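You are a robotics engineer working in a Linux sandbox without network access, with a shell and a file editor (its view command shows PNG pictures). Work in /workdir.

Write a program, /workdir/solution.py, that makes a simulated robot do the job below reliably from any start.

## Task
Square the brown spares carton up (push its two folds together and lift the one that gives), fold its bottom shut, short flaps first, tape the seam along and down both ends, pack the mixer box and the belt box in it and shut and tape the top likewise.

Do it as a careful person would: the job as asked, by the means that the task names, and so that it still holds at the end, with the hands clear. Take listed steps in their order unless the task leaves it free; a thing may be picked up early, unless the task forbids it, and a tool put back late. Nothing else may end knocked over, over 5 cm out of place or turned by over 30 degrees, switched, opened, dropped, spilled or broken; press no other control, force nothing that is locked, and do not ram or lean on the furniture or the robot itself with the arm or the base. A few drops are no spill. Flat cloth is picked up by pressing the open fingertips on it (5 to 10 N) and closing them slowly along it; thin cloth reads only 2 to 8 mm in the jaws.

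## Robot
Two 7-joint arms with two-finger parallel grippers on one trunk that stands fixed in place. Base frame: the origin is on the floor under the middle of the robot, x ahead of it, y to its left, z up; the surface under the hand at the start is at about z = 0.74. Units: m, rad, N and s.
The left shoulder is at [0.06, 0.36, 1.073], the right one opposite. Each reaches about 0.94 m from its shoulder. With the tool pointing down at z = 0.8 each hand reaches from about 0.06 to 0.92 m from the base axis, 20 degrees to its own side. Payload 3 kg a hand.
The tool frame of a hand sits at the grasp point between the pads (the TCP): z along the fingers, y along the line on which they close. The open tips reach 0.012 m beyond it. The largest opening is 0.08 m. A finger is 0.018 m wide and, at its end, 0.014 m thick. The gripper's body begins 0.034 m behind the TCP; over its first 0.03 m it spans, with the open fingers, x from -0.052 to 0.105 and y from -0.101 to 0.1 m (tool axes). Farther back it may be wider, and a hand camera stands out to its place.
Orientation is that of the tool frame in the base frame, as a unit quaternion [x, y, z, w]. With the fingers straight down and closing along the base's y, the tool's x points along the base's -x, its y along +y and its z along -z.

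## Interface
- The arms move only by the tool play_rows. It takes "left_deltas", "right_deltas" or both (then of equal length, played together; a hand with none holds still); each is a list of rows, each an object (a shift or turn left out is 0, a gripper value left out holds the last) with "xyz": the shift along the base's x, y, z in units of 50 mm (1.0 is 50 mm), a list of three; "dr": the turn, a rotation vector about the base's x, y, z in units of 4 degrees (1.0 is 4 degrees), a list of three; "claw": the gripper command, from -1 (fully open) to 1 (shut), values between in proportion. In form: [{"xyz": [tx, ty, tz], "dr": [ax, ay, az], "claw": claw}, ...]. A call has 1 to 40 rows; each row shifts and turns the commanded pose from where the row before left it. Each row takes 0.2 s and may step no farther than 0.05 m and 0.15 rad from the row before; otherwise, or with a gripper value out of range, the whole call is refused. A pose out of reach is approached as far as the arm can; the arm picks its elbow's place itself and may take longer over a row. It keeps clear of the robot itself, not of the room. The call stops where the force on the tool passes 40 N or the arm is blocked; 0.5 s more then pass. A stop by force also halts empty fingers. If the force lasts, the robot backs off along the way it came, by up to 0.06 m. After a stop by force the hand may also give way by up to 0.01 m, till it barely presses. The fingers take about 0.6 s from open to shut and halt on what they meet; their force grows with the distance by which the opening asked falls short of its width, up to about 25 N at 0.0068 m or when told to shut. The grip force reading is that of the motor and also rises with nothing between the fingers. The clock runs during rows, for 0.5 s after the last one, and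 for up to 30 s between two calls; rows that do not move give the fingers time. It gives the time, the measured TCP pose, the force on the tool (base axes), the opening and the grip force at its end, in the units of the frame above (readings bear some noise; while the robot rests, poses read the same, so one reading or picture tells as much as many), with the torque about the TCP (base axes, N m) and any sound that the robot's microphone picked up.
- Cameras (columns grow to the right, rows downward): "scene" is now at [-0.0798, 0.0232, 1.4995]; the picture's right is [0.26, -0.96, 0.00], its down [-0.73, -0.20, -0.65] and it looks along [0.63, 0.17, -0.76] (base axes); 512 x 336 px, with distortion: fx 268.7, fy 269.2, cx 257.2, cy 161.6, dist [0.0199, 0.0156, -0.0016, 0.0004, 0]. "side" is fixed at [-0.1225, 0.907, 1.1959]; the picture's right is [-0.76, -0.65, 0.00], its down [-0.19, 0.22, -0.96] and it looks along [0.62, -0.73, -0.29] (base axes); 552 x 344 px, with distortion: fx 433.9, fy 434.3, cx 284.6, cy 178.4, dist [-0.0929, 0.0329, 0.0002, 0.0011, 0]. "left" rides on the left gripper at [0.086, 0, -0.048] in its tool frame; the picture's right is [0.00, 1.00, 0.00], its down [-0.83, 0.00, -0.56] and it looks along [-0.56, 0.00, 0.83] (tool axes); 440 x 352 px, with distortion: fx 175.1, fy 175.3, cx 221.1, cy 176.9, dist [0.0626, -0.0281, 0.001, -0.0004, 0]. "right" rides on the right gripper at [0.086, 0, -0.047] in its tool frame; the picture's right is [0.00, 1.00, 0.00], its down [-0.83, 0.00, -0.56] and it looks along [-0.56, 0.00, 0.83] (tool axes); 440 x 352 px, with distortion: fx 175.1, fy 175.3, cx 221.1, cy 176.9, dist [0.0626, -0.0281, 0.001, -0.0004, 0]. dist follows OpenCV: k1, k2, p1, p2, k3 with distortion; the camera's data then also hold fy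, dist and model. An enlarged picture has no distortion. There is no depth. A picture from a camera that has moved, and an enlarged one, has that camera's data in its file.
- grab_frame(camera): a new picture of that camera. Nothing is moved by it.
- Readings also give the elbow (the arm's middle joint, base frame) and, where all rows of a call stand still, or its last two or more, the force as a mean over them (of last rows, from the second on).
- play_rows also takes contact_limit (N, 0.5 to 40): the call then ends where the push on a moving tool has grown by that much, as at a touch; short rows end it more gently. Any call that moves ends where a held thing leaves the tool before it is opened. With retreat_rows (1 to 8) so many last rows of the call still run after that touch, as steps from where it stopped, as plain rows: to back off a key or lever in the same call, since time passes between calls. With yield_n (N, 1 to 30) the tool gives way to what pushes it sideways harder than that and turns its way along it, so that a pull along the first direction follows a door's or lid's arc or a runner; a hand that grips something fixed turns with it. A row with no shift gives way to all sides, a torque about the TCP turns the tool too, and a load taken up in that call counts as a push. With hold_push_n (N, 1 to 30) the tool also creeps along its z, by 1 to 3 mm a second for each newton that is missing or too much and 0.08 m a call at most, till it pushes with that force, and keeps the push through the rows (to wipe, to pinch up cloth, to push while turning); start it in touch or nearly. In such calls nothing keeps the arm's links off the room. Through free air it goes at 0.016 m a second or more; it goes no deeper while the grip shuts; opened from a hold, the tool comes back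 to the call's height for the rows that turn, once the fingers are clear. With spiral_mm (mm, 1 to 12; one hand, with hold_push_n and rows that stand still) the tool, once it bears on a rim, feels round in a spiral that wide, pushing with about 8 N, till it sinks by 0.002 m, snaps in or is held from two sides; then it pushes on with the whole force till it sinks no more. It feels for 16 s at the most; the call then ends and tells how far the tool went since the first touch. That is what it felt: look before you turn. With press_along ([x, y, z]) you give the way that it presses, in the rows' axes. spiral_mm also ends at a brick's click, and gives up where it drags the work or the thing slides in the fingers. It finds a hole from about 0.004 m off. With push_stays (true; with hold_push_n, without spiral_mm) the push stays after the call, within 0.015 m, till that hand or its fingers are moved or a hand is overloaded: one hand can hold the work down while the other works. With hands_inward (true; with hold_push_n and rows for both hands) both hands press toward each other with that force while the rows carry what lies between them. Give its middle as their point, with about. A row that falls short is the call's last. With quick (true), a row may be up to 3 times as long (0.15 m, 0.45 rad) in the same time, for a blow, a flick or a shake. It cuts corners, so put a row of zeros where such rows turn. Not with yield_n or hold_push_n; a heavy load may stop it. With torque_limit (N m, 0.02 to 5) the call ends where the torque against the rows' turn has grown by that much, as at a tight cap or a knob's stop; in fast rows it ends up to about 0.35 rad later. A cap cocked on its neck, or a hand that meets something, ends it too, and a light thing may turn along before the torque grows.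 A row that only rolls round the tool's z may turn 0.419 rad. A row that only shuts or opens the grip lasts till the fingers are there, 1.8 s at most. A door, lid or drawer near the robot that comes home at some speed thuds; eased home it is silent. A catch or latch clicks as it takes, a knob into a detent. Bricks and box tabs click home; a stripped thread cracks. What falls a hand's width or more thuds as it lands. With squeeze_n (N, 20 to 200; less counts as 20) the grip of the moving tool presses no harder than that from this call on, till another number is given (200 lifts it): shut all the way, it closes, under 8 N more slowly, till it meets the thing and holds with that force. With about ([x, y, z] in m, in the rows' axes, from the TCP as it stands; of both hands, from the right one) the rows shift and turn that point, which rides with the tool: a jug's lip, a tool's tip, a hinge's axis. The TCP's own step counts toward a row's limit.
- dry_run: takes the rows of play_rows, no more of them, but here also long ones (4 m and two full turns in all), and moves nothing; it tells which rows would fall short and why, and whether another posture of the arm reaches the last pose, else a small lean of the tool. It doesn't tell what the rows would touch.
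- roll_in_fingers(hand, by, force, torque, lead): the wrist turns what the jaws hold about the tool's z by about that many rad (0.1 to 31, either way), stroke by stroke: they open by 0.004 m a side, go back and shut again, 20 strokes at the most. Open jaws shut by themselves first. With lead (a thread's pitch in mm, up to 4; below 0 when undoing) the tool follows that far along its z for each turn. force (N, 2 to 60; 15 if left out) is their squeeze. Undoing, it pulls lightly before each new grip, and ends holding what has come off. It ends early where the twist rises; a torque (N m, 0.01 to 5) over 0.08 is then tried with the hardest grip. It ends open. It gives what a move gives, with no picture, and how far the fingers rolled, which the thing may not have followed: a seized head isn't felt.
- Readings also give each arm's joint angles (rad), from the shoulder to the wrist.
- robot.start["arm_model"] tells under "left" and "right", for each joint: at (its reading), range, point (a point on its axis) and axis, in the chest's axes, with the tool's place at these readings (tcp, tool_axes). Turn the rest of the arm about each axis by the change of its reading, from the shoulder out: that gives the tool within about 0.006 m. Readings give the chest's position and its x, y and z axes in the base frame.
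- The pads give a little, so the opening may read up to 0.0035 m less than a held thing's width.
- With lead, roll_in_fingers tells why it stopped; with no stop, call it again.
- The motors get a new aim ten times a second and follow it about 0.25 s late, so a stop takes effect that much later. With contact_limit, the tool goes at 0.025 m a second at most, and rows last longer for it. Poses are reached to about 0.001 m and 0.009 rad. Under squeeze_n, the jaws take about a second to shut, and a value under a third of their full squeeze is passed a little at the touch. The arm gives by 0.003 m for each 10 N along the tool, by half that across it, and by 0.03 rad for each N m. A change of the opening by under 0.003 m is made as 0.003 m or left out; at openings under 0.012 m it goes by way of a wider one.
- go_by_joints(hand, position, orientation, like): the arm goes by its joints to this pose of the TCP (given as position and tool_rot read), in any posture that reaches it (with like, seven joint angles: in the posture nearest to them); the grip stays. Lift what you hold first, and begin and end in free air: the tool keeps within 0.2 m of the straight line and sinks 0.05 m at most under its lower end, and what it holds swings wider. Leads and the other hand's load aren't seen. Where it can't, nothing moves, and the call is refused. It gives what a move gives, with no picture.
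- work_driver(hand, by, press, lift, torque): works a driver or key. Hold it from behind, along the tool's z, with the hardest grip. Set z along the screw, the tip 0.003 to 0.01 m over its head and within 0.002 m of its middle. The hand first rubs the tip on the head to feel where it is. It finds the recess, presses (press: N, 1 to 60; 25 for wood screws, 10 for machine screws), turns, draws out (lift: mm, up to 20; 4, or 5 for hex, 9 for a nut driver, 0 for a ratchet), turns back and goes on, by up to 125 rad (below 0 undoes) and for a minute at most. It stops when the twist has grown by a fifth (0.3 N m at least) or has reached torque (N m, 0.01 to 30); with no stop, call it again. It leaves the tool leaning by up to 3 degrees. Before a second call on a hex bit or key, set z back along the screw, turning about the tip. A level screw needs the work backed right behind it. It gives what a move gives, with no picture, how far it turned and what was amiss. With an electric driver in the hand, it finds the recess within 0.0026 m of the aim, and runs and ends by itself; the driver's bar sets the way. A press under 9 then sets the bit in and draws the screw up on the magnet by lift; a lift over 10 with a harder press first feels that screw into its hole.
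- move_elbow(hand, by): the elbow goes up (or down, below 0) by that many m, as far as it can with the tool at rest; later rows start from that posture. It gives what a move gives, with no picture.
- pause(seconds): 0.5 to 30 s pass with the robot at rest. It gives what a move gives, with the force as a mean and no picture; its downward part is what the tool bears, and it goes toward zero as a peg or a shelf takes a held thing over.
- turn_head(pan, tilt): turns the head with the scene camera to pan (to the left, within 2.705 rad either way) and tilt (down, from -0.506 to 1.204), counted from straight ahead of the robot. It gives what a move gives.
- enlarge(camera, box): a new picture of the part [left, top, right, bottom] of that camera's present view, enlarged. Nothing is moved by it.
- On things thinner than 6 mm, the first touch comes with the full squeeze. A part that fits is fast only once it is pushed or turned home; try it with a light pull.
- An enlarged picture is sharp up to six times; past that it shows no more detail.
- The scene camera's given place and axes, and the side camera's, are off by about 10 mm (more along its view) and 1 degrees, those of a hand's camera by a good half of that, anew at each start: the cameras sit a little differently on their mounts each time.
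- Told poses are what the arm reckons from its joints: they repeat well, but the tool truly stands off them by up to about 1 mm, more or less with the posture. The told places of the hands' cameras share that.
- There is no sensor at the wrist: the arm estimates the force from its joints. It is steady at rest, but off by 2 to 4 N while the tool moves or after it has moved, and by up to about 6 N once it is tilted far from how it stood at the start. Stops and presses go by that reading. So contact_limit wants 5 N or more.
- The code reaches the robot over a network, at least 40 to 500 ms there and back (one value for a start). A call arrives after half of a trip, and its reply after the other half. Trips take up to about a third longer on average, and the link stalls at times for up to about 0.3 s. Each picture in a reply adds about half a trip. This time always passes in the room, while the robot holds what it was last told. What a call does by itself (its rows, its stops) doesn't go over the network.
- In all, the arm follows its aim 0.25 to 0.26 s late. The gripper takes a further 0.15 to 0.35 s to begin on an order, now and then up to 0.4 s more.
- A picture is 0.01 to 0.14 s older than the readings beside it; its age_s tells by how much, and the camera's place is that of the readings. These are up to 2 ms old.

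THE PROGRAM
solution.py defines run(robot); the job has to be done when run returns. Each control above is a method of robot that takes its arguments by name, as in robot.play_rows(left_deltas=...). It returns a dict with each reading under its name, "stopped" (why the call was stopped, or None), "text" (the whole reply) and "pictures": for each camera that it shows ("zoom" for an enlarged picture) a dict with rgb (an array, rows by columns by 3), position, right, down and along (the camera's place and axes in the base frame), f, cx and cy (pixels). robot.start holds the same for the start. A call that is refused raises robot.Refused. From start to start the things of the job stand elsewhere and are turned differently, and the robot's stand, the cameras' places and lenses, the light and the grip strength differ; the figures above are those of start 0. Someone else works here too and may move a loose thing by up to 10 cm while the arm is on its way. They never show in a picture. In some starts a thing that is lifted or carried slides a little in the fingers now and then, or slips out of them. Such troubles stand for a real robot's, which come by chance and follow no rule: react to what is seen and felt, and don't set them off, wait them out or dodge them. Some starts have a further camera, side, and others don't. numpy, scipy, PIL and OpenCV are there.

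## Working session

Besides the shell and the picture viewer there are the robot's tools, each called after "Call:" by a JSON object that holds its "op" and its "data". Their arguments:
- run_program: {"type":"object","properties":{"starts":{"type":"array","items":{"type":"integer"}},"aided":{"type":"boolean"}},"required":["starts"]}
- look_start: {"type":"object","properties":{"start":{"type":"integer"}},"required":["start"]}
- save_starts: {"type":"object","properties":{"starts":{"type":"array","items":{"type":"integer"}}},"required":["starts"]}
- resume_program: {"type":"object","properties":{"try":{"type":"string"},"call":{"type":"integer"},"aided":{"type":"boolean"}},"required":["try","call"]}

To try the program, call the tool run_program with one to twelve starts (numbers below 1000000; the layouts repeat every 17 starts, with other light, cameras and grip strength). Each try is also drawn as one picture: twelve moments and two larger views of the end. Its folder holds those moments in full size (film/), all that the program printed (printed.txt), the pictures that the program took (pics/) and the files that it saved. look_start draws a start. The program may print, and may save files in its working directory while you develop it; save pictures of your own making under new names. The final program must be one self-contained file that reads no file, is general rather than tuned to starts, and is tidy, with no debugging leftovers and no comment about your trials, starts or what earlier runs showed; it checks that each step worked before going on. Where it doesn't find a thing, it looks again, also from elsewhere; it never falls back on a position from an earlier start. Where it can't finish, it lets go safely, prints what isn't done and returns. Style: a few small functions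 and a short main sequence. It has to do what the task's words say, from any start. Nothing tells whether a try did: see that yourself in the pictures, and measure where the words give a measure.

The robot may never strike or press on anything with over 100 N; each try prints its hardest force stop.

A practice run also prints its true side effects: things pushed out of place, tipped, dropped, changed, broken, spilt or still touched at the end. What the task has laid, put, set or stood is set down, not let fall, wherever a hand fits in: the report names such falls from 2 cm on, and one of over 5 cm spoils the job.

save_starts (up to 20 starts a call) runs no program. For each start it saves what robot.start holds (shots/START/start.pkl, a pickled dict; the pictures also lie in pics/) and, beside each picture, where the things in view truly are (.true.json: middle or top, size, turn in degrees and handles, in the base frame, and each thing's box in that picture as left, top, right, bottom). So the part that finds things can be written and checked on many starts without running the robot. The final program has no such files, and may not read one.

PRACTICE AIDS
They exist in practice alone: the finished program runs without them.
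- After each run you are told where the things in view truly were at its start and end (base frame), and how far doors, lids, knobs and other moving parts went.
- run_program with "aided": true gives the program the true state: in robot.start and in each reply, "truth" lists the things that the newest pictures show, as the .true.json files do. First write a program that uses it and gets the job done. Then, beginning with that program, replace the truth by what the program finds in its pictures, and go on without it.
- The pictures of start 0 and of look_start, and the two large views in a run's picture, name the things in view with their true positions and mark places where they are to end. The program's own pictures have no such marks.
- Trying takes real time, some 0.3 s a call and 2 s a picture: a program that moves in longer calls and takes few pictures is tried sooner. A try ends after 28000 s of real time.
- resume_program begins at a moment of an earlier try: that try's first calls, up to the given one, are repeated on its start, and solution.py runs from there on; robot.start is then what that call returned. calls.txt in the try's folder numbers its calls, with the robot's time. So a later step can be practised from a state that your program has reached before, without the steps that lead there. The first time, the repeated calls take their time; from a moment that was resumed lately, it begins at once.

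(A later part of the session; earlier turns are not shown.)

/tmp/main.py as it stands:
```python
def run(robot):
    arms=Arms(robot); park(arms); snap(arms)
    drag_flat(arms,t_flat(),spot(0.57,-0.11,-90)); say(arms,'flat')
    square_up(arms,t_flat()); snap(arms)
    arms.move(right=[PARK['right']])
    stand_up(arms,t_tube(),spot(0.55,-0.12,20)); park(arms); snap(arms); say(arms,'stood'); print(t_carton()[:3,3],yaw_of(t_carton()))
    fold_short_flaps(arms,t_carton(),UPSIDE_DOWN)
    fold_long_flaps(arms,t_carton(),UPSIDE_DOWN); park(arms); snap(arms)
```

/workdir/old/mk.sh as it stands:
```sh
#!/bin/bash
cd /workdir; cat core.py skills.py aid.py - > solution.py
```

```bash
cd /workdir && cat skills.py main.py
```

```text
# Making room

def reach(hand, pose):
    return np.hypot(pose[0, 3] - 0.06, pose[1, 3] - (0.36 if hand == "left" else -0.36))


def free_table(worker, *movable):
    """A test of whether a patch of the table is bare, but for these things."""
    view = worker.look("scene")
    free = view.mask("table")
    for seen in movable:
        free |= cv2.dilate(view.silhouette(seen.thing.parts, seen.pose), np.ones((7, 7)))
    return lambda pose, xs, ys: view.mean(free, [block(xs, ys, [0])], pose) > 0.995


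def pick(worker, hand, thing, pose, hold, width):
    """Grips a loose thing, `hold` being the tool's pose in its frame. Returns where the thing was."""
    worker.move(gap=0.08, settle=1, **{hand: [raised(pose @ hold, 0.3), raised(pose @ hold, 0.1)]})
    pose = worker.confirm(thing, pose, hand)
    worker.move(touch=8, settle=1, **{hand: [raised(pose @ hold, 0.08), pose @ hold]})
    if distance(worker.pose(hand), pose @ hold) > 0.005:
        raise Trouble("the fingers met the " + thing.name)
    worker.grip(hand, width)
    return pose


def carry(worker, hand, thing, pose, goal, hold, width, lift=0.047):
    """Takes a thing to another place on the table."""
    pose = pick(worker, hand, thing, pose, hold, width)
    way = [shift(z=lift) @ T for T in [pose] + way_between(pose, goal)] + [shift(z=0.04) @ goal]
    worker.move(step=0.02, **{hand: [T @ hold for T in way]})
    worker.set_down(hand, goal @ hold, 0.08)
    worker.park()


def set_aside(worker, thing, line):
    """Takes a box to the left of the line."""
    seen = worker.find(thing)
    if seen.pose[1, 3] > line:
        return
    pose, free = seen.pose, free_table(worker, seen)
    hand, bearing, yaw, lean = ("left", 110, 90, 0) if reach("left", pose) < 0.77 else ("right", 200, 270, 15)
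    pose = facing(pose, bearing)
    if reach(hand, pose) < 0.4:
        lean = 15 * np.sign(reach(hand, pose @ shift(0.01)) - reach(hand, pose))
    goals = [spot(x, line + y, yaw) for x in np.arange(0.4, 0.75, 0.02) for y in (0.06, 0.04, 0.02, 0.1, 0.14)]
    goals = [goal for goal in goals if reach(hand, goal) < 0.75 and free(goal, both_ways(thing.size[0] / 2 + 0.01), both_ways(0.07))]
    if not goals:
        raise Trouble("there is no room for the " + thing.name)
    goal = min(goals, key=lambda T: abs(T[0, 3] - pose[0, 3]) + 2 * abs(T[1, 3] - line - 0.06))
    if hand == "right":
        worker.move(left=[shift(-0.05, 0.38) @ PARK["left"]])
    carry(worker, hand, thing, pose, goal, tips(0, 0, thing.size[2] - 0.02, 0, lean), thing.size[1])


def drag_flat(worker, flat, goal):
    """Slides the flat carton toward the goal under the fingertips of both hands."""
    start = facing(flat, -60)
    change = np.clip(wrap(yaw_of(goal) - yaw_of(flat)), -135 - yaw_of(start), 15 - yaw_of(start))
    middle = shift(0, np.clip(0.45 - flat[0, 3], 0, 0.055)) @ turn(Y, -0.5)
    way = [T @ middle for T in way_between(start, spot(*goal[:2, 3], yaw_of(start) + change))]
    start, press = start @ middle, lambda z: tips(-0.12, 0, z, 180)
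    worker.both(start, [press(0.12), press(0.06)], gap=0.06)
    worker.confirm(FLAT, flat)
    worker.both(start, [press(0.018)], step=0.02)
    worker.both(start, [press(0.0072)], step=0.004, settle=2)
    worker.both(way, [press(0.0072)], step=0.015, swing=0.06, settle=2)
    worker.both(way[-1], [press(0.1)])
    worker.park()


def make_room(worker):
    """Chooses where to work, clear of the gun and of what stands behind, and takes the flat carton there."""
    worker.park()
    flat = worker.find_flat()
    gun_side = (GUN.corners @ worker.find(GUN).pose.T)[:, 1].max()
    boxes = sorted(map(worker.find, (MIXER, BELT)), key=lambda seen: -seen.pose[1, 3])
    free, y = free_table(worker, flat, *boxes), max(-0.11, gun_side + 0.15)
    x = next((x for x in np.arange(0.555, 0.46, -0.005) if free(spot(x, y, 0), (0, 0.245), both_ways(0.12))), 0.46)
    worker.places["carton"] = spot(x, y, -10)
    goal = spot(min(0.55, x + 0.065), max(-0.13, gun_side + 0.235), -90)
    for seen in boxes:
        persist(worker, set_aside, seen.thing, goal[1, 3] + 0.31)
    for _ in range(5):
        if distance(flat.pose, goal) < 0.02 and abs(wrap(yaw_of(flat.pose) + 90)) < 5:
            return flat
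        drag_flat(worker, flat.pose, goal)
        flat = worker.find_flat()
    raise Trouble("the flat carton does not slide")


# Squaring up and turning the carton

def square_up(worker, flat):
    """Pushes the two folds together, lifts the one that gives, and bends the carton past square so that it rests square."""
    base = flat.pose @ shift(-(LENGTH + WIDTH) / 2)

    def stop(inward, z=0.0015):
        return base @ tips(inward - 0.009, 0, z, 180)

    def behind(angle):
        return stop(0.002 - max(0, 0.043 - 0.059 / np.tan(np.radians(angle))))

    def lifter(angle, inward=0.0, lean=0.0, press=0.0):
        c, s = cs(angle)
        fold = shift(LENGTH + (WIDTH - press) * c - inward, 0, CARD + (WIDTH - press) * s)
        return base @ fold @ tips(0, 0, 0, 0, -lean) @ shift(0.009 + 0.003 * min(1, angle / 60), 0, 0.007 if angle else 0.0015)

    beside = lifter(0, -0.012)
    worker.move(left=[stop(-0.012, 0.12), stop(-0.012, 0.05)], right=[raised(beside, 0.13), raised(beside, 0.06)], gap=0.06)
    worker.confirm(FLAT, flat.pose)
    worker.move(left=[stop(-0.012, 0.018)], right=[shift(z=0.017) @ beside], step=0.02)
    worker.move(left=[stop(-0.012), stop(0.012)], right=[beside, lifter(0, 0.012)], step=0.004, settle=2)
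    stages = [(7, 0.012, 0), (12, 0.008, 0), (20, 0.005, 0), (28, 0.003, 5), (36, 0.002, 10), (45, 0.002, 15)]
    worker.move(left=[stop(inward) for _, inward, _ in stages], right=[lifter(*stage) for stage in stages], step=0.005)
    stages = [(52, 20, 0), (60, 25, 0), (70, 32, 0), (80, 40, 0.001), (85, 45, 0.002), (90, 45, 0.004)]
    worker.move(left=[behind(angle) for angle, _, _ in stages],
                right=[lifter(angle, 0.002, lean, press) for angle, lean, press in stages], step=0.006, settle=2)
    worker.move(left=[stop(-0.05, 0.008), stop(-0.06, 0.05), stop(-0.19, 0.15)])
    worker.move(right=[lifter(angle, 0, 45, 0.005) for angle in (95, 102, 110, 118, 125, 130, 135)], step=0.008)
    worker.call("pause", seconds=15)
    back = [(130, 0.005), (125, 0.005), (118, 0.004), (110, 0.003), (102, 0.002), (95, 0), (90, -0.004), (88, -0.02), (88, -0.08)]
    worker.move(right=[lifter(angle, min(0, press / 2), 45, press) for angle, press in back], step=0.01)


def swing_up(worker, carton, yaw, lean):
    """Stands the lying carton on its far end, at the work place, by its upper near flap."""
    lying, (_, long, high) = carton.pose, carton.thing.size
    hold = shift(0, 0.016 - long / 2, (high - CARD) / 2) @ turn(X, -90) @ turn(Z, 180) @ turn(Y, -lean)
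    grasp = lying @ shift(z=high / 2) @ hold
    worker.move(left=[shift(z=0.08) @ grasp @ shift(z=-0.06), grasp @ shift(z=-0.045)], gap=0.05)
    worker.confirm(carton.thing, lying)
    worker.move(left=[grasp], step=0.02)
    worker.grip("left", CARD)
    across, way = step_between(lying, worker.places["carton"])[0], []
    for k in np.linspace(0, 1, 10):
        c, s = cs(90 * k)
        middle = shift(*(k * across)) @ lying @ shift(z=0.015 + (long * s + high * c) / 2)
        way.append(middle @ turn(Z, k * (yaw - yaw_of(lying))) @ turn(X, -90 * k) @ hold)
    worker.move(left=way, step=0.025, swing=0.1, settle=2)
    worker.set_down("left", shift(z=-0.015) @ way[-1], 0.05)
    worker.move(left=[shift(z=0.08) @ way[-1]])


def lay_on_end(worker, carton):
    """Gives the carton a quarter turn between the two hands, its taped bottom going to the far side."""
    long, high = LENGTH + 2 * CARD, UPSIDE_DOWN + CARD

    def hand(side, angle, out, up=0.0):
        c, s = cs(angle)
        middle = carton.pose @ shift(z=up + (high * c + long * s) / 2) @ turn(Y, angle)
        return middle @ shift(-0.05, 0, 0.055) @ turn(Y, -40) @ tips(0, side * (WIDTH / 2 + CARD + out), 0, -side * 90, -87)

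    def play(way, **options):
        worker.move(left=[hand(1, *q) for q in way], right=[hand(-1, *q) for q in way], **options)

    play([(0, 0.06, 0.12), (0, 0.04)], gap=0.04)
    worker.confirm(carton.thing, carton.pose)
    play([(0, 0.018)])
    play([(0, -0.003)], step=0.004, settle=2)
    play([(angle, -0.003, 0.01) for angle in range(0, 91, 10)], step=0.015, swing=0.08, settle=2)
    play([(90, -0.003)], step=0.004)
    play([(90, 0.02)], step=0.008)
    play([(90, 0.05, 0.03), (90, 0.06, 0.12)])


def shunt(worker, carton, rim, goal):
    """Slides the carton to the goal, the open fingers astride two opposite corners."""
    def corner(out, up=0.0):
        return shift(0.003 - END, WIDTH / 2 + CARD) @ turn(Z, 135) @ tips(out - 0.0315, 0, rim - 0.015 + up, 0, 20)

    way = way_between(carton.pose, goal)
    worker.both(carton.pose, [corner(0.03, 0.12)], gap=0.08)
    worker.confirm(carton.thing, carton.pose)
    worker.both(carton.pose, [corner(0.03)])
    worker.both(carton.pose, [corner(0.002)], step=0.005, settle=2)
    worker.both(way, [corner(0.002)], step=0.01, swing=0.05, settle=2)
    worker.both(goal, [corner(0.025)], step=0.008)
    worker.both(goal, [corner(0.025, 0.1)])
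    worker.park()


# Flaps

def on_flap(crease, angle, along, lean, pad, face=1):
    """Where the fingertips' middle is, (outward, up), when they touch a flap `along` from its crease."""
    c, s = cs(angle)
    off = face * (pad * abs(cs(angle + lean)[0]) + (CARD if face > 0 else 0))
    return crease[0] - along * s + off * c, crease[1] + along * c + off * s


def on_long_flap(rim, angle, lean, face, off=0.0, up=0.0):
    y, z = on_flap((WIDTH / 2, rim), angle, 0.053, lean, 0.009, face)
    return tips(0, y + off, z + up, 90, lean)


def fold_short_flaps(worker, carton, rim):
    """Bends both far into the carton, so that they spring back to level."""
    lean, frame = 12, carton.pose @ turn(Z, 180)

    def push(angle, out=0.0, up=0.0):
        x, z = on_flap((LENGTH / 2, rim - 0.004), angle, np.interp(angle, [10, 75], [0.064, 0.042]), lean, 0.007)
        return shift(x + out, 0, z + up) @ turn(Y, lean) @ shift(0.047) @ tips(0, 0, 0, 270)

    worker.both(frame, [push(0, 0.015, 0.05)], gap=0.08)
    worker.confirm(carton.thing, carton.pose)
    worker.both(frame, [push(0, 0.015)] + [push(angle) for angle in range(0, 91, 10)], step=0.01)
    worker.both(frame, [push(angle) for angle in (105, 120, 135, 148, 158)], step=0.008)
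    worker.call("pause", seconds=5)
    worker.both(frame, [push(angle) for angle in (135, 110, 90)] + [push(80, 0.005, 0.01), push(80, 0.02, 0.11)], step=0.015)


def fold_long_flaps(worker, carton, rim):
    def push(angle, off=0.0, up=0.0):
        return on_long_flap(rim, angle, np.interp(angle, [-50, 0], [50, 32]), 1, off, up)

    start = carton.thing.usual[-1]
    worker.both(carton.pose, [push(start, 0.04, 0.09)], gap=0.06)
    worker.confirm(carton.thing, carton.pose)
    worker.both(carton.pose, [push(start, 0.04)])
    worker.both(carton.pose, [push(angle) for angle in np.linspace(start, 78, 9)], step=0.01, swing=0.08)
    worker.both(carton.pose, [push(94)], step=0.002)
    worker.call("pause", seconds=20)
    worker.both(carton.pose, [push(angle) for angle in (75, 60, 45)] + [push(30, 0.01), push(30, 0.02, 0.1)], step=0.015)


def spread_long_flaps(worker, carton):
    def push(angle, off=0.0, up=0.0):
        return on_long_flap(UPRIGHT, -angle, 22, -1, off, up)

    worker.both(carton.pose, [push(0, -0.018, 0.09)], gap=0.06)
    worker.confirm(carton.thing, carton.pose)
    worker.both(carton.pose, [push(0, -0.018)] + [push(angle) for angle in range(0, 106, 15)], step=0.01)
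    worker.call("pause", seconds=3)
    worker.both(carton.pose, [push(angle) for angle in (80, 55, 35)] + [push(25, 0, 0.1)], step=0.015)


# Packing

def pack(worker, carton, thing, floor):
    """Sets a box across the middle of the carton, `floor` over the table."""
    hold = tips(0, 0, thing.size[2] - 0.014, 0, -12)
    pose = pick(worker, "left", thing, facing(worker.find(thing).pose, 110), hold, thing.size[1])
    goal = carton.pose @ shift(z=floor) @ turn(Z, 90) @ hold
    over = shift(z=0.205 - floor) @ goal
    worker.move(left=[shift(z=0.205) @ pose @ hold, over], settle=2)
    worker.confirm(carton.thing, carton.pose)
    worker.set_down("left", goal)
    worker.move(left=[over], step=0.02)


# Taping

GRIP_AT, HANDLE = 0.055, 0.022      # how far along the gun's handle it is held, and the handle's width
GUN_HOLD, TAIL = tips(GRIP_AT, 0, 0.015, 180), 0.046


def handle_line(worker):
    """How the gun's handle lies in the jaws, from its width under the right hand's camera: its angle and its depth."""
    view, rows = worker.look("right"), np.arange(80, 225)
    middle = int(view.middle[0])
    patches = cv2.connectedComponents(np.uint8(view.tint[rows, :, 0] > 0.65), connectivity=4)[1]
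    handle = cv2.dilate(np.uint8(patches == max(1, np.median(patches[:, middle]))), np.ones((1, 9)))
    rise = handle * cv2.GaussianBlur(np.gradient(view.light[rows, :, 0] - view.light[rows, :, 1], axis=1), (0, 0), 1)
    widths = np.polyval(siegelslopes(middle + rise[:, middle:].argmin(1) - rise[:, :middle].argmax(1), rows), rows)
    if widths.min() < 0.2 * view.f:
        raise Trouble("the gun is not in the hand")
    points = np.array([0 * rows, rows - view.middle[1], 0 * rows + view.f, widths / HANDLE]) * HANDLE / widths
    x, _, z, _ = np.linalg.solve(worker.pose("right"), view.frame() @ points)
    slope, depth = np.polyfit(x, z, 1)
    return np.array([-np.degrees(np.arctan(slope)), depth])


class Roller:
    """Moves the gun by the place of its roller, x along and z over the seam. The handle leans in the way of travel.
    The arm and the grip give, so the roller presses by being sent deeper than the card."""
    RADIUS = 0.0105

    def __init__(self, worker, lid):
        self.worker, self.lid, self.gap = worker, lid, worker.now["right_finger_gap"]
        self.length, self.sag, self.slide = 0.235 - GRIP_AT, 0.0, 0.0

    def in_tool(self):
        return shift(z=self.slide) @ turn(Y, self.sag) @ shift(-self.length, -0.0345)

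    def at(self, x, z, lean):
        roller = self.lid @ shift(x, 0, z) @ turn(Y, -lean) @ turn(X, -90) @ turn(Z, -90)
        return roller @ np.linalg.inv(self.in_tool())

    def place(self):
        """The roller's x and z, and the handle's lean."""
        T = np.linalg.solve(self.lid, self.worker.pose("right") @ self.in_tool())
        return T[0, 3], T[2, 3], np.degrees(np.arctan2(-T[0, 0], T[2, 0]))

    def go(self, *places, step=0.003, **options):
        self.worker.move(right=[self.at(*place) for place in places], step=step, **options)

    def far(self, z, depth):
        return END + self.RADIUS - depth, z, -3

    def top(self, x, lean=-5):
        return x, self.RADIUS - 0.005, lean

    def near(self, z, depth, lean=70):
        return depth - END - self.RADIUS, z, lean

    def roll(self, wall, start, end, depths):
        """Rolls along a wall, starting anew and harder till the tape is heard to pay out."""
        for depth in depths:
            self.go(wall(start, -0.007), step=0.015)
            self.worker.sounds = ""
            self.go(wall(start, depth), wall(end, depth + 0.1 * abs(end - start)))
            if "rip" in self.worker.sounds:
                self.worker.sounds = ""
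                return depth
            self.go(wall(end, -0.007), step=0.008)
        raise Trouble("the tape does not stick")

    def check(self):
        """A snagged gun twists and so forces the jaws apart."""
        if self.worker.now["right_finger_gap"] > self.gap + 0.0015:
            raise Trouble("the roller is snagged")
        if "snap" in self.worker.sounds:
            raise Trouble("the tape has parted")

    def feel_top(self, x):
        """Presses on the seam and learns the gun's length from it."""
        for _ in range(4):
            self.check()
            self.go(self.top(x), settle=2)
            off = self.place()[1] - self.RADIUS
            self.length += off
            if abs(off) < 0.0012:
                return
        raise Trouble("the roller does not meet the carton")

    def cut(self):
        """Tips the gun till its blade parts the tape."""
        self.go(self.near(0.004 - TAIL, 0.008, 52), step=0.008)
        for lean in range(47, 30, -3):
            c, s = cs(90 - lean)
            self.go(self.near(0.004 - TAIL, 0.0085 - max(0, 0.0255 * s - 0.013 * c - 0.012), lean), swing=0.03, settle=1)
            if "snap" in self.worker.sounds:
                return
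        raise Trouble("the blade does not cut")

    def leave(self):
        """Takes the gun off the wall and up, which also tears tape that is not cut."""
        x, z, lean = self.place()
        x = np.sign(x) * (END + 0.03) if z < 0 else x
        self.worker.attempt(self.go, (x, z, lean), step=0.005)
        self.worker.attempt(self.go, (x + 0.005, 0.07, lean), (np.clip(x, -0.05, 0.1), 0.11, 0), step=0.03)


def run_tape(worker, roller):
    """The left hand holds the long flaps down while the gun runs up the far end, along the seam and down the near end."""
    clamp, steady = roller.lid @ tips(-0.06, 0, 0, 180, 12), roller.lid @ tips(0.02, 0.06, 0, 90, 35)
    roller.go((END + 0.027, 0.1, 0), (END + 0.027, 0.02, 0), step=0.04)
    worker.move(left=[shift(z=0.06) @ PARK["left"], shift(z=0.122) @ clamp, shift(z=0.057) @ clamp], gap=0.065)
    worker.move(left=[shift(z=-0.005) @ clamp], step=0.008, settle=2)
    depth = roller.roll(roller.far, -TAIL, 0.01 - TAIL, (0.01, 0.012, 0.015))
    roller.go(roller.far(-0.002, depth + 0.005), step=0.004)
    roller.go((END - 0.003, 0.007, -4), (END - 0.001, 0.016, -5), (END - 0.012, 0.016, -5), (END - 0.018, 0.011, -5))
    roller.feel_top(END - 0.022)
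    roller.go(roller.top(0.07), step=0.005)
    roller.check()
    worker.move(left=[shift(z=0.062) @ clamp, shift(z=0.065) @ steady, shift(z=0.015) @ steady], step=0.03)
    worker.move(left=[shift(z=-0.002) @ steady], step=0.004, settle=2)
    roller.go(roller.top(0.003 - END, 0), step=0.006)
    roller.check()
    roller.go((-END - 0.008, 0.0055, 0), (-END - 0.017, 0.002, 10), (-END - 0.017, -0.005, 40), step=0.006)
    roller.roll(roller.near, -0.01, 0.004 - TAIL, (0.005, 0.008, 0.012))
    roller.cut()


def turn_gun_over(worker, pose, home):
    """The right hand hoists the gun by its handle, the left one twirls it by the handle's end, and the right one grips it anew."""
    behind_plate = shift(GRIP_AT - 0.03)
    pose = pick(worker, "right", FLIPPED_GUN, pose, behind_plate @ tips(0, 0, 0.008, 180, 4), HANDLE)
    way = way_between(pose @ behind_plate, spot(0.53, worker.places["carton"][1, 3] - 0.25, -60))
    way = [T @ tips(0, 0, 0.015 + 0.235 * cs(lean)[1], 180, -lean) for T, lean in zip(way, np.linspace(5, 70, len(way)))]
    left = way[-1] @ shift(0.072) @ turn(Y, -90)
    worker.move(right=way, step=0.02, swing=0.08)
    worker.move(left=[left @ shift(z=-0.07), left], gap=0.08, step=0.025, settle=2)
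    worker.grip("left", HANDLE)
    worker.release("right")
    worker.move(right=[way[-1] @ shift(z=-0.09)])
    worker.move(left=[left @ turn(Z, angle) for angle in (90, 180)], swing=0.1)
    worker.move(right=[way[-1] @ shift(-0.03, 0, z) for z in (-0.07, 0)], step=0.02, settle=2)
    worker.grip("right", HANDLE)
    worker.taken_at["right"] = home @ GUN_HOLD
    worker.release("left")
    worker.move(left=[shift(0, y) @ left @ shift(z=-0.07) @ turn(Z, angle) for y, angle in ((0, 180), (0.15, 90))] + [PARK["left"]])
    worker.let_go()


def settle_gun(worker):
    """Sees to it that the gun lies as it lay when it was taken. Returns its pose."""
    for _ in range(4):
        seen = worker.find(GUN, FLIPPED_GUN)
        home = worker.places.get("gun", seen.pose)
        moved, turned = distance(seen.pose @ GUN_HOLD, home @ GUN_HOLD), abs(wrap(yaw_of(seen.pose) - yaw_of(home)))
        if seen.thing is FLIPPED_GUN:
            turn_gun_over(worker, seen.pose, home)
        elif moved > 0.025 or turned > 12:
            carry(worker, "right", GUN, seen.pose, home, GUN_HOLD, HANDLE, lift=0.047 if moved < 0.1 and turned < 30 else 0.235)
        else:
            return seen.pose
    raise Trouble("the gun does not stay in its place")


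def tape_seam(worker, carton, rim):
    """Sets the carton where the right arm can follow its seam, and tapes it."""
    x, y = worker.places["carton"][:2, 3]
    goal = spot(min(0.555, x + 0.05), y, np.interp(x, [0.46, 0.505], [26, 22]))
    if distance(carton.pose, goal) > 0.015 or abs(yaw_of(carton.pose) - yaw_of(goal)) > 4:
        shunt(worker, carton, rim, goal)
        carton = worker.find_carton(standing(rim, 88, 65, play=35))
    home = worker.places.setdefault("gun", pick(worker, "right", GUN, settle_gun(worker), GUN_HOLD, HANDLE))
    roller, line = Roller(worker, carton.pose @ shift(z=rim + CARD)), handle_line(worker)
    worker.taken_at["right"] = home @ GUN_HOLD
    worker.move(right=[raised(worker.aim["right"], 0.26)], step=0.02)
    roller.go((0.05, 0.1, 0), step=0.02, swing=0.08, settle=2)
    roller.sag, roller.slide = handle_line(worker) - line
    if abs(roller.sag) > 8 or abs(roller.slide) > 0.008:
        raise Trouble("the gun has slid in the fingers")
    worker.confirm(carton.thing, carton.pose)
    try:
        run_tape(worker, roller)
    finally:
        roller.leave()
    worker.let_go()



# The job

# A mark is (cameras, part of the carton, paint, least share). A step in one go is done anew after any trouble.
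Step = namedtuple("Step", "name action result marks in_one_go", defaults=[(), False])


def persist(worker, action, *arguments):
    """Gives an action three tries."""
    for tries_left in (2, 1, 0):
        try:
            return action(worker, *arguments)
        except Trouble as trouble:
            print("Trouble:", trouble)
            worker.let_go()
            if not tries_left:
                raise


def achieve(worker, carton, step):
    """Does the step till the carton is seen to be as it should."""
    for _ in range(6):
        either, counts = (step.result, carton.thing), True
        try:
            step.action(worker, carton)
            worker.park()
        except Trouble as trouble:
            print("Trouble:", trouble)
            worker.let_go()
            either, counts = either if step.marks else either[::-1], not step.in_one_go
        carton = persist(worker, Worker.find_carton, *either)
        if counts and carton.thing is step.result and all(showing(carton, *mark) > share for *mark, share in step.marks):
            return carton
    raise Trouble("it keeps failing")


def shutting(end, rim, long):
    """The steps that shut one end, its long flaps standing at the angle `long`."""
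    strip, top = both_ways(0.01), rim + CARD
    tape = [(["scene", *HANDS], block(both_ways(END - 0.01), strip, [top]), "tape", 0.8),
            (["scene"], block([-END], strip, [top - 0.03, top - 0.01]), "tape", 0.6),
            (["left"], block([END], strip, [top - 0.03, top - 0.01]), "tape", 0.4)]
    return [Step("fold the %s's short flaps" % end, partial(fold_short_flaps, rim=rim), standing(rim, 88, long)),
            Step("fold the %s's long flaps" % end, partial(fold_long_flaps, rim=rim), standing(rim, 88, 50)),
            Step("tape the " + end, partial(tape_seam, rim=rim), standing(rim, 90, 90), tape, in_one_go=True)]


def packing(thing, floor):
    mark = HANDS, thing.corners @ (shift(z=floor) @ turn(Z, 90)).T, thing.paints[0], 0.05
    return Step("pack the " + thing.name, partial(pack, thing=thing, floor=floor), standing(UPRIGHT, 0, -58), [mark])


def steps():
    return [Step("square the carton up", square_up, TUBE),
            Step("stand it bottom up", partial(swing_up, yaw=-10, lean=0), standing(UPSIDE_DOWN, 0, 0)),
            *shutting("bottom", UPSIDE_DOWN, 0),
            Step("lay it on its end", lay_on_end, ON_END),
            Step("stand it upright", partial(swing_up, yaw=-100, lean=20), standing(UPRIGHT, 0, 0)),
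            Step("spread the long flaps", spread_long_flaps, standing(UPRIGHT, 0, -58)),
            packing(MIXER, 2 * CARD),
            packing(BELT, 2 * CARD + MIXER.size[2]),
            *shutting("top", UPRIGHT, -58)]


def run(robot):
    worker, left = Worker(robot), steps()
    try:
        carton = persist(worker, make_room)
        while left:
            carton = achieve(worker, carton, left[0])
            if "gun" in worker.places:
                persist(worker, settle_gun)
                del worker.places["gun"]
            left.pop(0)
        print("The carton is packed, shut and taped.")
    except Trouble as trouble:
        worker.let_go()
        print("Not done (%s): %s." % (trouble, "; ".join(step.name for step in left)))
```

```bash
cd /workdir && ls runs/085_start96 runs/085_start96/pics | head -200 | tr '\n' ' '; echo; cat runs/085_start96/printed.txt | cut -c1-250; echo; cat runs/085_start101/printed.txt | cut -c1-250; cat aid.py; cat mk.sh; cat rs.sh
```

```text
runs/085_start96: calls.txt film film.png pics printed.txt solution.py  runs/085_start96/pics: 000_left.json 000_left.png 000_right.json 000_right.png 000_scene.json 000_scene.png 000_side.json 000_side.png 006_scene.json 006_scene.png 007_zoom.json 007_zoom.png 008_zoom.json 008_zoom.png 010_zoom.json 010_zoom.png 011_zoom.json 011_zoom.png 014_zoom.json 014_zoom.png 015_zoom.json 015_zoom.png 017_zoom.json 017_zoom.png 018_zoom.json 018_zoom.png 019_zoom.json 019_zoom.png 020_zoom.json 020_zoom.png 021_zoom.json 021_zoom.png 023_zoom.json 023_zoom.png 024_zoom.json 024_zoom.png 025_zoom.json 025_zoom.png 026_zoom.json 026_zoom.png 027_zoom.json 027_zoom.png 028_zoom.json 028_zoom.png 029_zoom.json 029_zoom.png 030_zoom.json 030_zoom.png 033_zoom.json 033_zoom.png 045_zoom.json 045_zoom.png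 055_zoom.json 055_zoom.png 056_zoom.json 056_zoom.png 058_zoom.json 058_zoom.png 060_zoom.json 060_zoom.png 062_zoom.json 062_zoom.png 063_zoom.json 063_zoom.png 068_zoom.json 068_zoom.png 071_zoom.json 071_zoom.png 088_zoom.json 088_zoom.png 089_zoom.json 089_zoom.png 092_zoom.json 092_zoom.png 093_zoom.json 093_zoom.png 097_zoom.json 097_zoom.png 108_zoom.json 108_zoom.png 109_zoom.json 109_zoom.png 111_zoom.json 111_zoom.png 112_zoom.json 112_zoom.png 116_zoom.json 116_zoom.png 124_zoom.json 124_zoom.png 125_zoom.json 125_zoom.png 127_zoom.json 127_zoom.png 128_zoom.json 128_zoom.png 132_zoom.json 132_zoom.png 140_zoom.json 140_zoom.png 141_zoom.json 141_zoom.png 143_zoom.json 143_zoom.png 144_zoom.json 144_zoom.png 148_zoom.json 148_zoom.png 158_zoom.json 158_zoom.png 159_zoom.json 159_zoom.png 162_zoom.json 162_zoom.png 163_zoom.json 163_zoom.png 165_zoom.json 165_zoom.png 166_zoom.json 166_zoom.png 168_zoom.json 168_zoom.png 171_zoom.json 171_zoom.png 175_zoom.json 175_zoom.png 184_zoom.json 184_zoom.png 185_zoom.json 185_zoom.png 187_zoom.json 187_zoom.png 188_zoom.json 188_zoom.png 190_zoom.json 190_zoom.png 191_zoom.json 191_zoom.png 194_zoom.json 194_zoom.png 197_zoom.json 197_zoom.png 203_zoom.json 203_zoom.png 204_zoom.json 204_zoom.png 207_zoom.json 207_zoom.png 208_zoom.json 208_zoom.png 210_zoom.json 210_zoom.png 211_zoom.json 211_zoom.png 213_zoom.json 213_zoom.png 221_zoom.json 221_zoom.png 222_zoom.json 222_zoom.png 224_zoom.json 224_zoom.png 227_zoom.json 227_zoom.png 234_zoom.json 234_zoom.png 235_zoom.json 235_zoom.png 237_zoom.json 237_zoom.png 238_zoom.json 238_zoom.png 240_zoom.json 240_zoom.png 241_zoom.json 241_zoom.png 243_zoom.json 243_zoom.png 248_zoom.json 248_zoom.png 249_zoom.json 249_zoom.png 252_zoom.json 252_zoom.png 253_zoom.json 253_zoom.png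 256_zoom.json 256_zoom.png 257_zoom.json 257_zoom.png 259_zoom.json 
Trouble: the gun has slid in the fingers
Trouble: stopped in row 8 (right hand): the held thing left the tool; the commanded pose is now the measured one
Trouble: stopped in row 11 (right hand): the held thing left the tool; the commanded pose is now the measured one
Trouble: the tape gun is not where it was
Trouble: the tape gun is not where it was
Trouble: the tape gun is not where it was
Not done (it keeps failing): tape the bottom; lay it on its end; stand it upright; spread the long flaps; pack the mixer box; pack the belt box; fold the top's short flaps; fold the top's long flaps; tape the top.

Trouble: the gun has slid in the fingers
Trouble: the gun has slid in the fingers
Trouble: the gun has slid in the fingers
Trouble: the gun has slid in the fingers
Trouble: the gun has slid in the fingers
Trouble: the tape has parted
Trouble: the gun has slid in the fingers
Trouble: the gun has slid in the fingers
Trouble: the gun has slid in the fingers
Trouble: the tape has parted
Trouble: the tape does not stick
Not done (it keeps failing): tape the top.


# ---- development logging ----
import sys, time
np.set_printoptions(precision=3, suppress=True, linewidth=200)
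TRUTH, LOG, COUNT = {}, open('log.txt', 'w', buffering=1), {'calls': 0, 'pic': 0}
def log(*a): print(*a, file=LOG)
_print = print
def print(*a, **k):
    _print(*a, **k)
    if not k: _print('#', COUNT['calls'], *a, file=LOG)
short_name = lambda t: t['name'].replace('brown spares carton', '').strip() or 'carton'
def state(now):
    T = {short_name(t): t for t in now.get('truth') or []}
    ab = lambda n: ''.join(w[0] for w in n.split()).replace('bbf', 'Bb').replace('btf', 'Bt')
    a = ' '.join('%s=%d' % (ab(n), t['now']) for n, t in sorted(T.items()) if 'now' in t and abs(t['now']) >= 1.5 and n not in ('back wall', 'right wall'))
    c = T.get('carton'); return a + ('' if c is None else ' %s y%d t%d' % (c['centre'], c['yaw'], c['tilt']))
def in_hand(w):
    g = [t for t in w.now.get('truth') or [] if t['name'] == 'red tape gun']
    if not g or not 0.019 < w.now['right_finger_gap'] < 0.03: return ''
    c, h = (np.linalg.solve(w.pose('right'), [*p, 1])[:3] * 1e3 for p in (g[0]['centre'], g[0]['handles'][0]))
    d = c - h
    return 'GUN h%s sag%.1f tw%.1f' % (h.round().astype(int), np.degrees(np.arctan2(d[2], -d[0])), np.degrees(np.arctan2(d[1], -d[0])) - 10.6)
_call = Arms.call
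def _call2(self, control, **k):
    COUNT['calls'] += 1
    reply = _call(self, control, **k)
    for t in reply.get('truth') or []: TRUTH[short_name(t)] = t
    if control in ('enlarge', 'grab_frame'): log(COUNT['calls'], '   pic', k.get('camera')); return reply
    f = sys._getframe(1)
    while f.f_code.co_name in ('move', 'both', 'go', 'play', 'press', 'jaws', 'attempt') and f.f_back: f = f.f_back
    n = self.now
    log(COUNT['calls'], '%s:%d' % (f.f_code.co_name, f.f_lineno), control if control != 'play_rows' else '', 't%.0f' % n['time_s'],
        *['%s%s F%s g%.1f' % (h[0].upper(), np.array(n[h + '_position']), np.array(n[h + '_force']).round().astype(int), n[h + '_finger_gap'] * 1e3) for h in HANDS if h + '_deltas' in k],
        *['e%s%.2f' % (h[0], np.hypot(n[h + '_elbow'][0] + 0.08, n[h + '_elbow'][1])) for h in HANDS if np.hypot(n[h + '_elbow'][0] + 0.08, n[h + '_elbow'][1]) < 0.25],
        *([np.array(n[k['hand'] + '_joint angles']).round(2)] if 'hand' in k else []),
        reply.get('heard') or '', '|', in_hand(self), state(n), ('STOP ' + reply['stopped'][8:100]) if reply.get('stopped') else '', ' '.join(l for l in reply['text'].split('\n') if 'short' in l)[-260:])
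    return reply
Arms.call = _call2
def true_pose(thing):
    if thing in (GUN, FLIPPED_GUN): g = TRUTH['red tape gun']; return spot(*g['handles'][0][:2], g['yaw'])
    if thing in (MIXER, BELT): g = TRUTH[thing.name]; return spot(*g['centre'][:2], g['yaw'])
    c = TRUTH['carton']
    if thing is FLAT: return spot(*c['centre'][:2], c['yaw']) @ shift(0.075)
    if thing is TUBE: return spot(*c['centre'][:2], c['yaw'])
    if thing is ON_END: raise KeyError
    return spot(*(np.array(c['centre'][:2]) + TRUTH['back wall']['centre'][:2]) / 2, wrap(c['yaw'], 180))
_fit = fit
def fit(thing, views, guess, fixes=None):
    seen = _fit(thing, views, guess, fixes); s = Seen(thing, fit.last[0], 0, 0, 0, 0)
    try: D = np.linalg.inv(true_pose(thing)) @ s.pose; e = 'err(%.1f %.1f %.1f)' % (D[0, 3] * 1e3, D[1, 3] * 1e3, wrap(yaw_of(D), 180))
    except KeyError: e = ''
    log('      fit', thing.name, ''.join(v.camera[0] for v in views), 'OK' if seen else 'NO', s.pose[:2, 3], '%.1f' % yaw_of(s.pose), fit.last[1].round().astype(int), fit.note, e)
    if fixes: log('      FIXES', {c: [round(float(x), 5) for x in v] for c, v in fixes.items()})
    return seen
_achieve = achieve
_showing, _handle = showing, handle_line
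def showing(*a):
    r = _showing(*a); log('      mark', a[1], a[3], round(r, 2)); return r
def handle_line(w):
    H = _handle(w); log('      handle slope %.1f depth %.1f grip %.0f' % (H[0], H[1] * 1e3, w.now['right_finger_force'])); return H
def achieve(worker, carton, step):
    log('=====', step.name, 'after call', COUNT['calls'], 'PLACES', {k: [round(float(x), 4) for x in (*T[:2, 3], yaw_of(T))] for k, T in worker.places.items()})
    return _achieve(worker, carton, step)
def sizes(robot):
    robot.start['pictures'] = {c: {'rgb': np.zeros(s)} for c, s in dict(scene=(336, 512), left=(352, 440), right=(352, 440)).items()}
def resume(robot, fixes, places, first, last=99):
    sizes(robot); worker, left = Worker(robot), steps()
    worker.fixes.update({c: np.array(v) for c, v in fixes.items()}); worker.places.update({k: spot(*v) for k, v in places.items()})
    worker.park()
    carton = worker.find_carton(left[first - 1].result if first else FLAT)
    for step in left[first:last + 1]:
        carton = achieve(worker, carton, step)
    return worker, carton
#!/bin/bash
# ./mk.sh : logging build ; ./mk.sh - <<E ... : logging build with own run ; ./mk.sh final
cd /workdir
if [ "$1" = final ]; then cat core.py eyes.py skills.py main.py | grep -v "fit.note" > solution.py
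elif [ "$1" = - ]; then cat core.py eyes.py skills.py aid.py - > solution.py
else cat core.py eyes.py skills.py main.py aid.py > solution.py; fi
python3 -m py_compile solution.py
#!/bin/bash
# ./rs.sh RUN FIRST [LAST] : build a resume program with the fixes and places of that run
cd /workdir; L=runs/$1/log.txt; [ -f $L ] || L=$(ls runs/$1*/log.txt | head -1)
F=$(grep FIXES $L | tail -1 | sed 's/.*FIXES //'); P=$(grep PLACES $L | head -1 | sed 's/.*PLACES //')
./mk.sh - <<EE
def run(robot):
    log('FIXES', $F)
    try: resume(robot, $F, $P, $2, ${3:-99})
    except Trouble as t: print('GAVE UP', t)
EE
```

```bash
cd /workdir && sed -n 90,260p runs/085_start96/calls.txt | cut -c1-200
```

```text
90 171.3 s enlarge
91 175.9 s play_rows
92 180.1 s play_rows
93 180.2 s enlarge
94 185.1 s play_rows
95 187.5 s play_rows
96 193.0 s pause
97 196.4 s play_rows
98 200.3 s play_rows
99 200.4 s enlarge
100 201.4 s enlarge
101 205.7 s play_rows
102 205.7 s enlarge
103 205.9 s enlarge
104 210.5 s play_rows
105 214.6 s play_rows
106 214.6 s enlarge
107 216.0 s play_rows
108 220.1 s play_rows
109 222.1 s play_rows
110 242.6 s pause
111 246.0 s play_rows
112 249.9 s play_rows
113 250.0 s enlarge
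114 251.0 s enlarge
115 255.3 s play_rows
116 255.3 s enlarge
117 255.4 s enlarge
118 260.1 s play_rows
119 264.7 s play_rows
120 264.8 s enlarge
121 266.3 s play_rows
122 268.4 s play_rows
123 272.6 s play_rows
124 273.8 s play_rows
125 275.1 s play_rows
126 280.8 s play_rows
127 282.8 s go_by_joints
128 283.8 s go_by_joints
129 283.9 s enlarge
130 284.4 s enlarge
131 288.6 s play_rows
132 288.6 s enlarge
133 288.8 s enlarge
134 293.4 s play_rows
135 293.8 s enlarge
136 294.4 s enlarge
137 297.2 s play_rows
138 297.3 s enlarge
139 301.1 s play_rows
140 303.1 s play_rows
141 303.1 s enlarge
142 306.3 s play_rows
143 312.7 s play_rows
144 312.7 s enlarge
145 313.8 s play_rows
146 318.7 s play_rows
147 321.2 s play_rows
148 322.8 s play_rows
149 323.6 s play_rows
150 326.9 s play_rows
151 328.8 s play_rows
152 328.9 s enlarge
153 329.8 s enlarge
154 334.0 s play_rows
155 334.0 s enlarge
156 334.2 s enlarge
157 338.8 s play_rows
158 339.3 s enlarge
159 339.9 s enlarge
160 342.7 s play_rows
161 342.8 s enlarge
162 346.6 s play_rows
163 348.1 s play_rows
164 348.2 s enlarge
165 350.1 s play_rows
166 350.9 s play_rows
167 352.4 s play_rows
168 354.6 s play_rows
169 356.5 s play_rows
170 356.6 s enlarge
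171 357.5 s enlarge
172 361.8 s play_rows
173 361.8 s enlarge
174 362.0 s enlarge
175 366.6 s play_rows
176 367.3 s enlarge
177 367.8 s enlarge
178 370.9 s play_rows
179 370.9 s enlarge
180 374.7 s play_rows
181 376.3 s play_rows
182 379.2 s play_rows
183 381.7 s play_rows
184 382.9 s play_rows
185 386.3 s play_rows
186 386.3 s enlarge
187 386.8 s enlarge
188 389.7 s play_rows
189 389.8 s enlarge
190 393.6 s play_rows
191 395.1 s play_rows
192 395.2 s enlarge
193 397.9 s play_rows
194 398.6 s play_rows
195 400.0 s play_rows
196 401.5 s play_rows
197 403.5 s play_rows
198 403.5 s enlarge
199 404.4 s enlarge
200 408.6 s play_rows
201 408.7 s enlarge
202 408.8 s enlarge
203 413.5 s play_rows
204 414.0 s enlarge
205 414.6 s enlarge
206 417.6 s play_rows
207 417.7 s enlarge
208 418.6 s play_rows
209 419.6 s play_rows
210 422.1 s play_rows
211 424.3 s play_rows
212 424.3 s enlarge
213 425.2 s enlarge
214 429.4 s play_rows
215 429.5 s enlarge
216 429.6 s enlarge
217 434.2 s play_rows
218 435.1 s go_by_joints
219 435.7 s enlarge
220 436.1 s enlarge
221 439.3 s play_rows
222 439.3 s enlarge
223 440.2 s play_rows
224 441.2 s play_rows
225 443.7 s play_rows
226 445.9 s play_rows
227 445.9 s enlarge
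228 446.8 s enlarge
229 451.0 s play_rows
230 451.1 s enlarge
231 451.2 s enlarge
232 455.8 s play_rows
233 456.4 s enlarge
234 456.9 s enlarge
235 460.0 s play_rows
236 460.0 s enlarge
237 460.9 s play_rows
238 462.1 s play_rows
239 464.6 s play_rows
240 466.8 s play_rows
241 466.8 s enlarge
242 467.7 s enlarge
243 471.9 s play_rows
244 472.0 s enlarge
245 472.1 s enlarge
246 476.8 s play_rows
247 478.0 s play_rows
248 478.8 s play_rows
249 480.2 s play_rows
```

```bash
cd /workdir && cat mont.py; P=runs/085_start96/pics; ls $P | grep png | tail -42 | tr '\n' ' '; python3 mont.py 4 400 $P/165_zoom.png $P/166_zoom.png $P/168_zoom.png $P/175_zoom.png $P/190_zoom.png $P/191_zoom.png $P/194_zoom.png $P/210_zoom.png $P/211_zoom.png $P/213_zoom.png  $P/221_zoom.png $P/222_zoom.png $P/237_zoom.png $P/238_zoom.png $P/256_zoom.png $P/257_zoom.png
```

```text
import sys,cv2,numpy as np
def mont(files,out,cols=3,w=520):
    ims=[]
    for f in files:
        im=cv2.imread(f) if isinstance(f,str) else f
        s=w/im.shape[1]; im=cv2.resize(im,None,fx=s,fy=s,interpolation=cv2.INTER_CUBIC if s>1 else cv2.INTER_AREA)
        im=cv2.resize(im,(w,im.shape[0]))
        if isinstance(f,str): cv2.putText(im,f.split('/')[-1][:-4],(3,14),0,0.5,(0,255,255),1)
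        ims.append(im)
    rows=[]
    for i in range(0,len(ims),cols):
        r=ims[i:i+cols]; h=max(a.shape[0] for a in r)
        r=[np.vstack([a,np.zeros((h-a.shape[0],w,3),np.uint8)]) for a in r]+[np.zeros((h,w,3),np.uint8)]*(cols-len(r))
        rows.append(np.hstack(r))
    cv2.imwrite(out,np.vstack(rows))
if __name__=='__main__':
    mont(sys.argv[3:],'/workdir/pics/m.png',int(sys.argv[1]),int(sys.argv[2]))
187_zoom.png 188_zoom.png 190_zoom.png 191_zoom.png 194_zoom.png 197_zoom.png 203_zoom.png 204_zoom.png 207_zoom.png 208_zoom.png 210_zoom.png 211_zoom.png 213_zoom.png 221_zoom.png 222_zoom.png 224_zoom.png 227_zoom.png 234_zoom.png 235_zoom.png 237_zoom.png 238_zoom.png 240_zoom.png 241_zoom.png 243_zoom.png 248_zoom.png 249_zoom.png 252_zoom.png 253_zoom.png 256_zoom.png 257_zoom.png 259_zoom.png 264_zoom.png 265_zoom.png 268_zoom.png 269_zoom.png 271_zoom.png 272_zoom.png 274_zoom.png 279_zoom.png 280_zoom.png 282_zoom.png 283_zoom.png 
```

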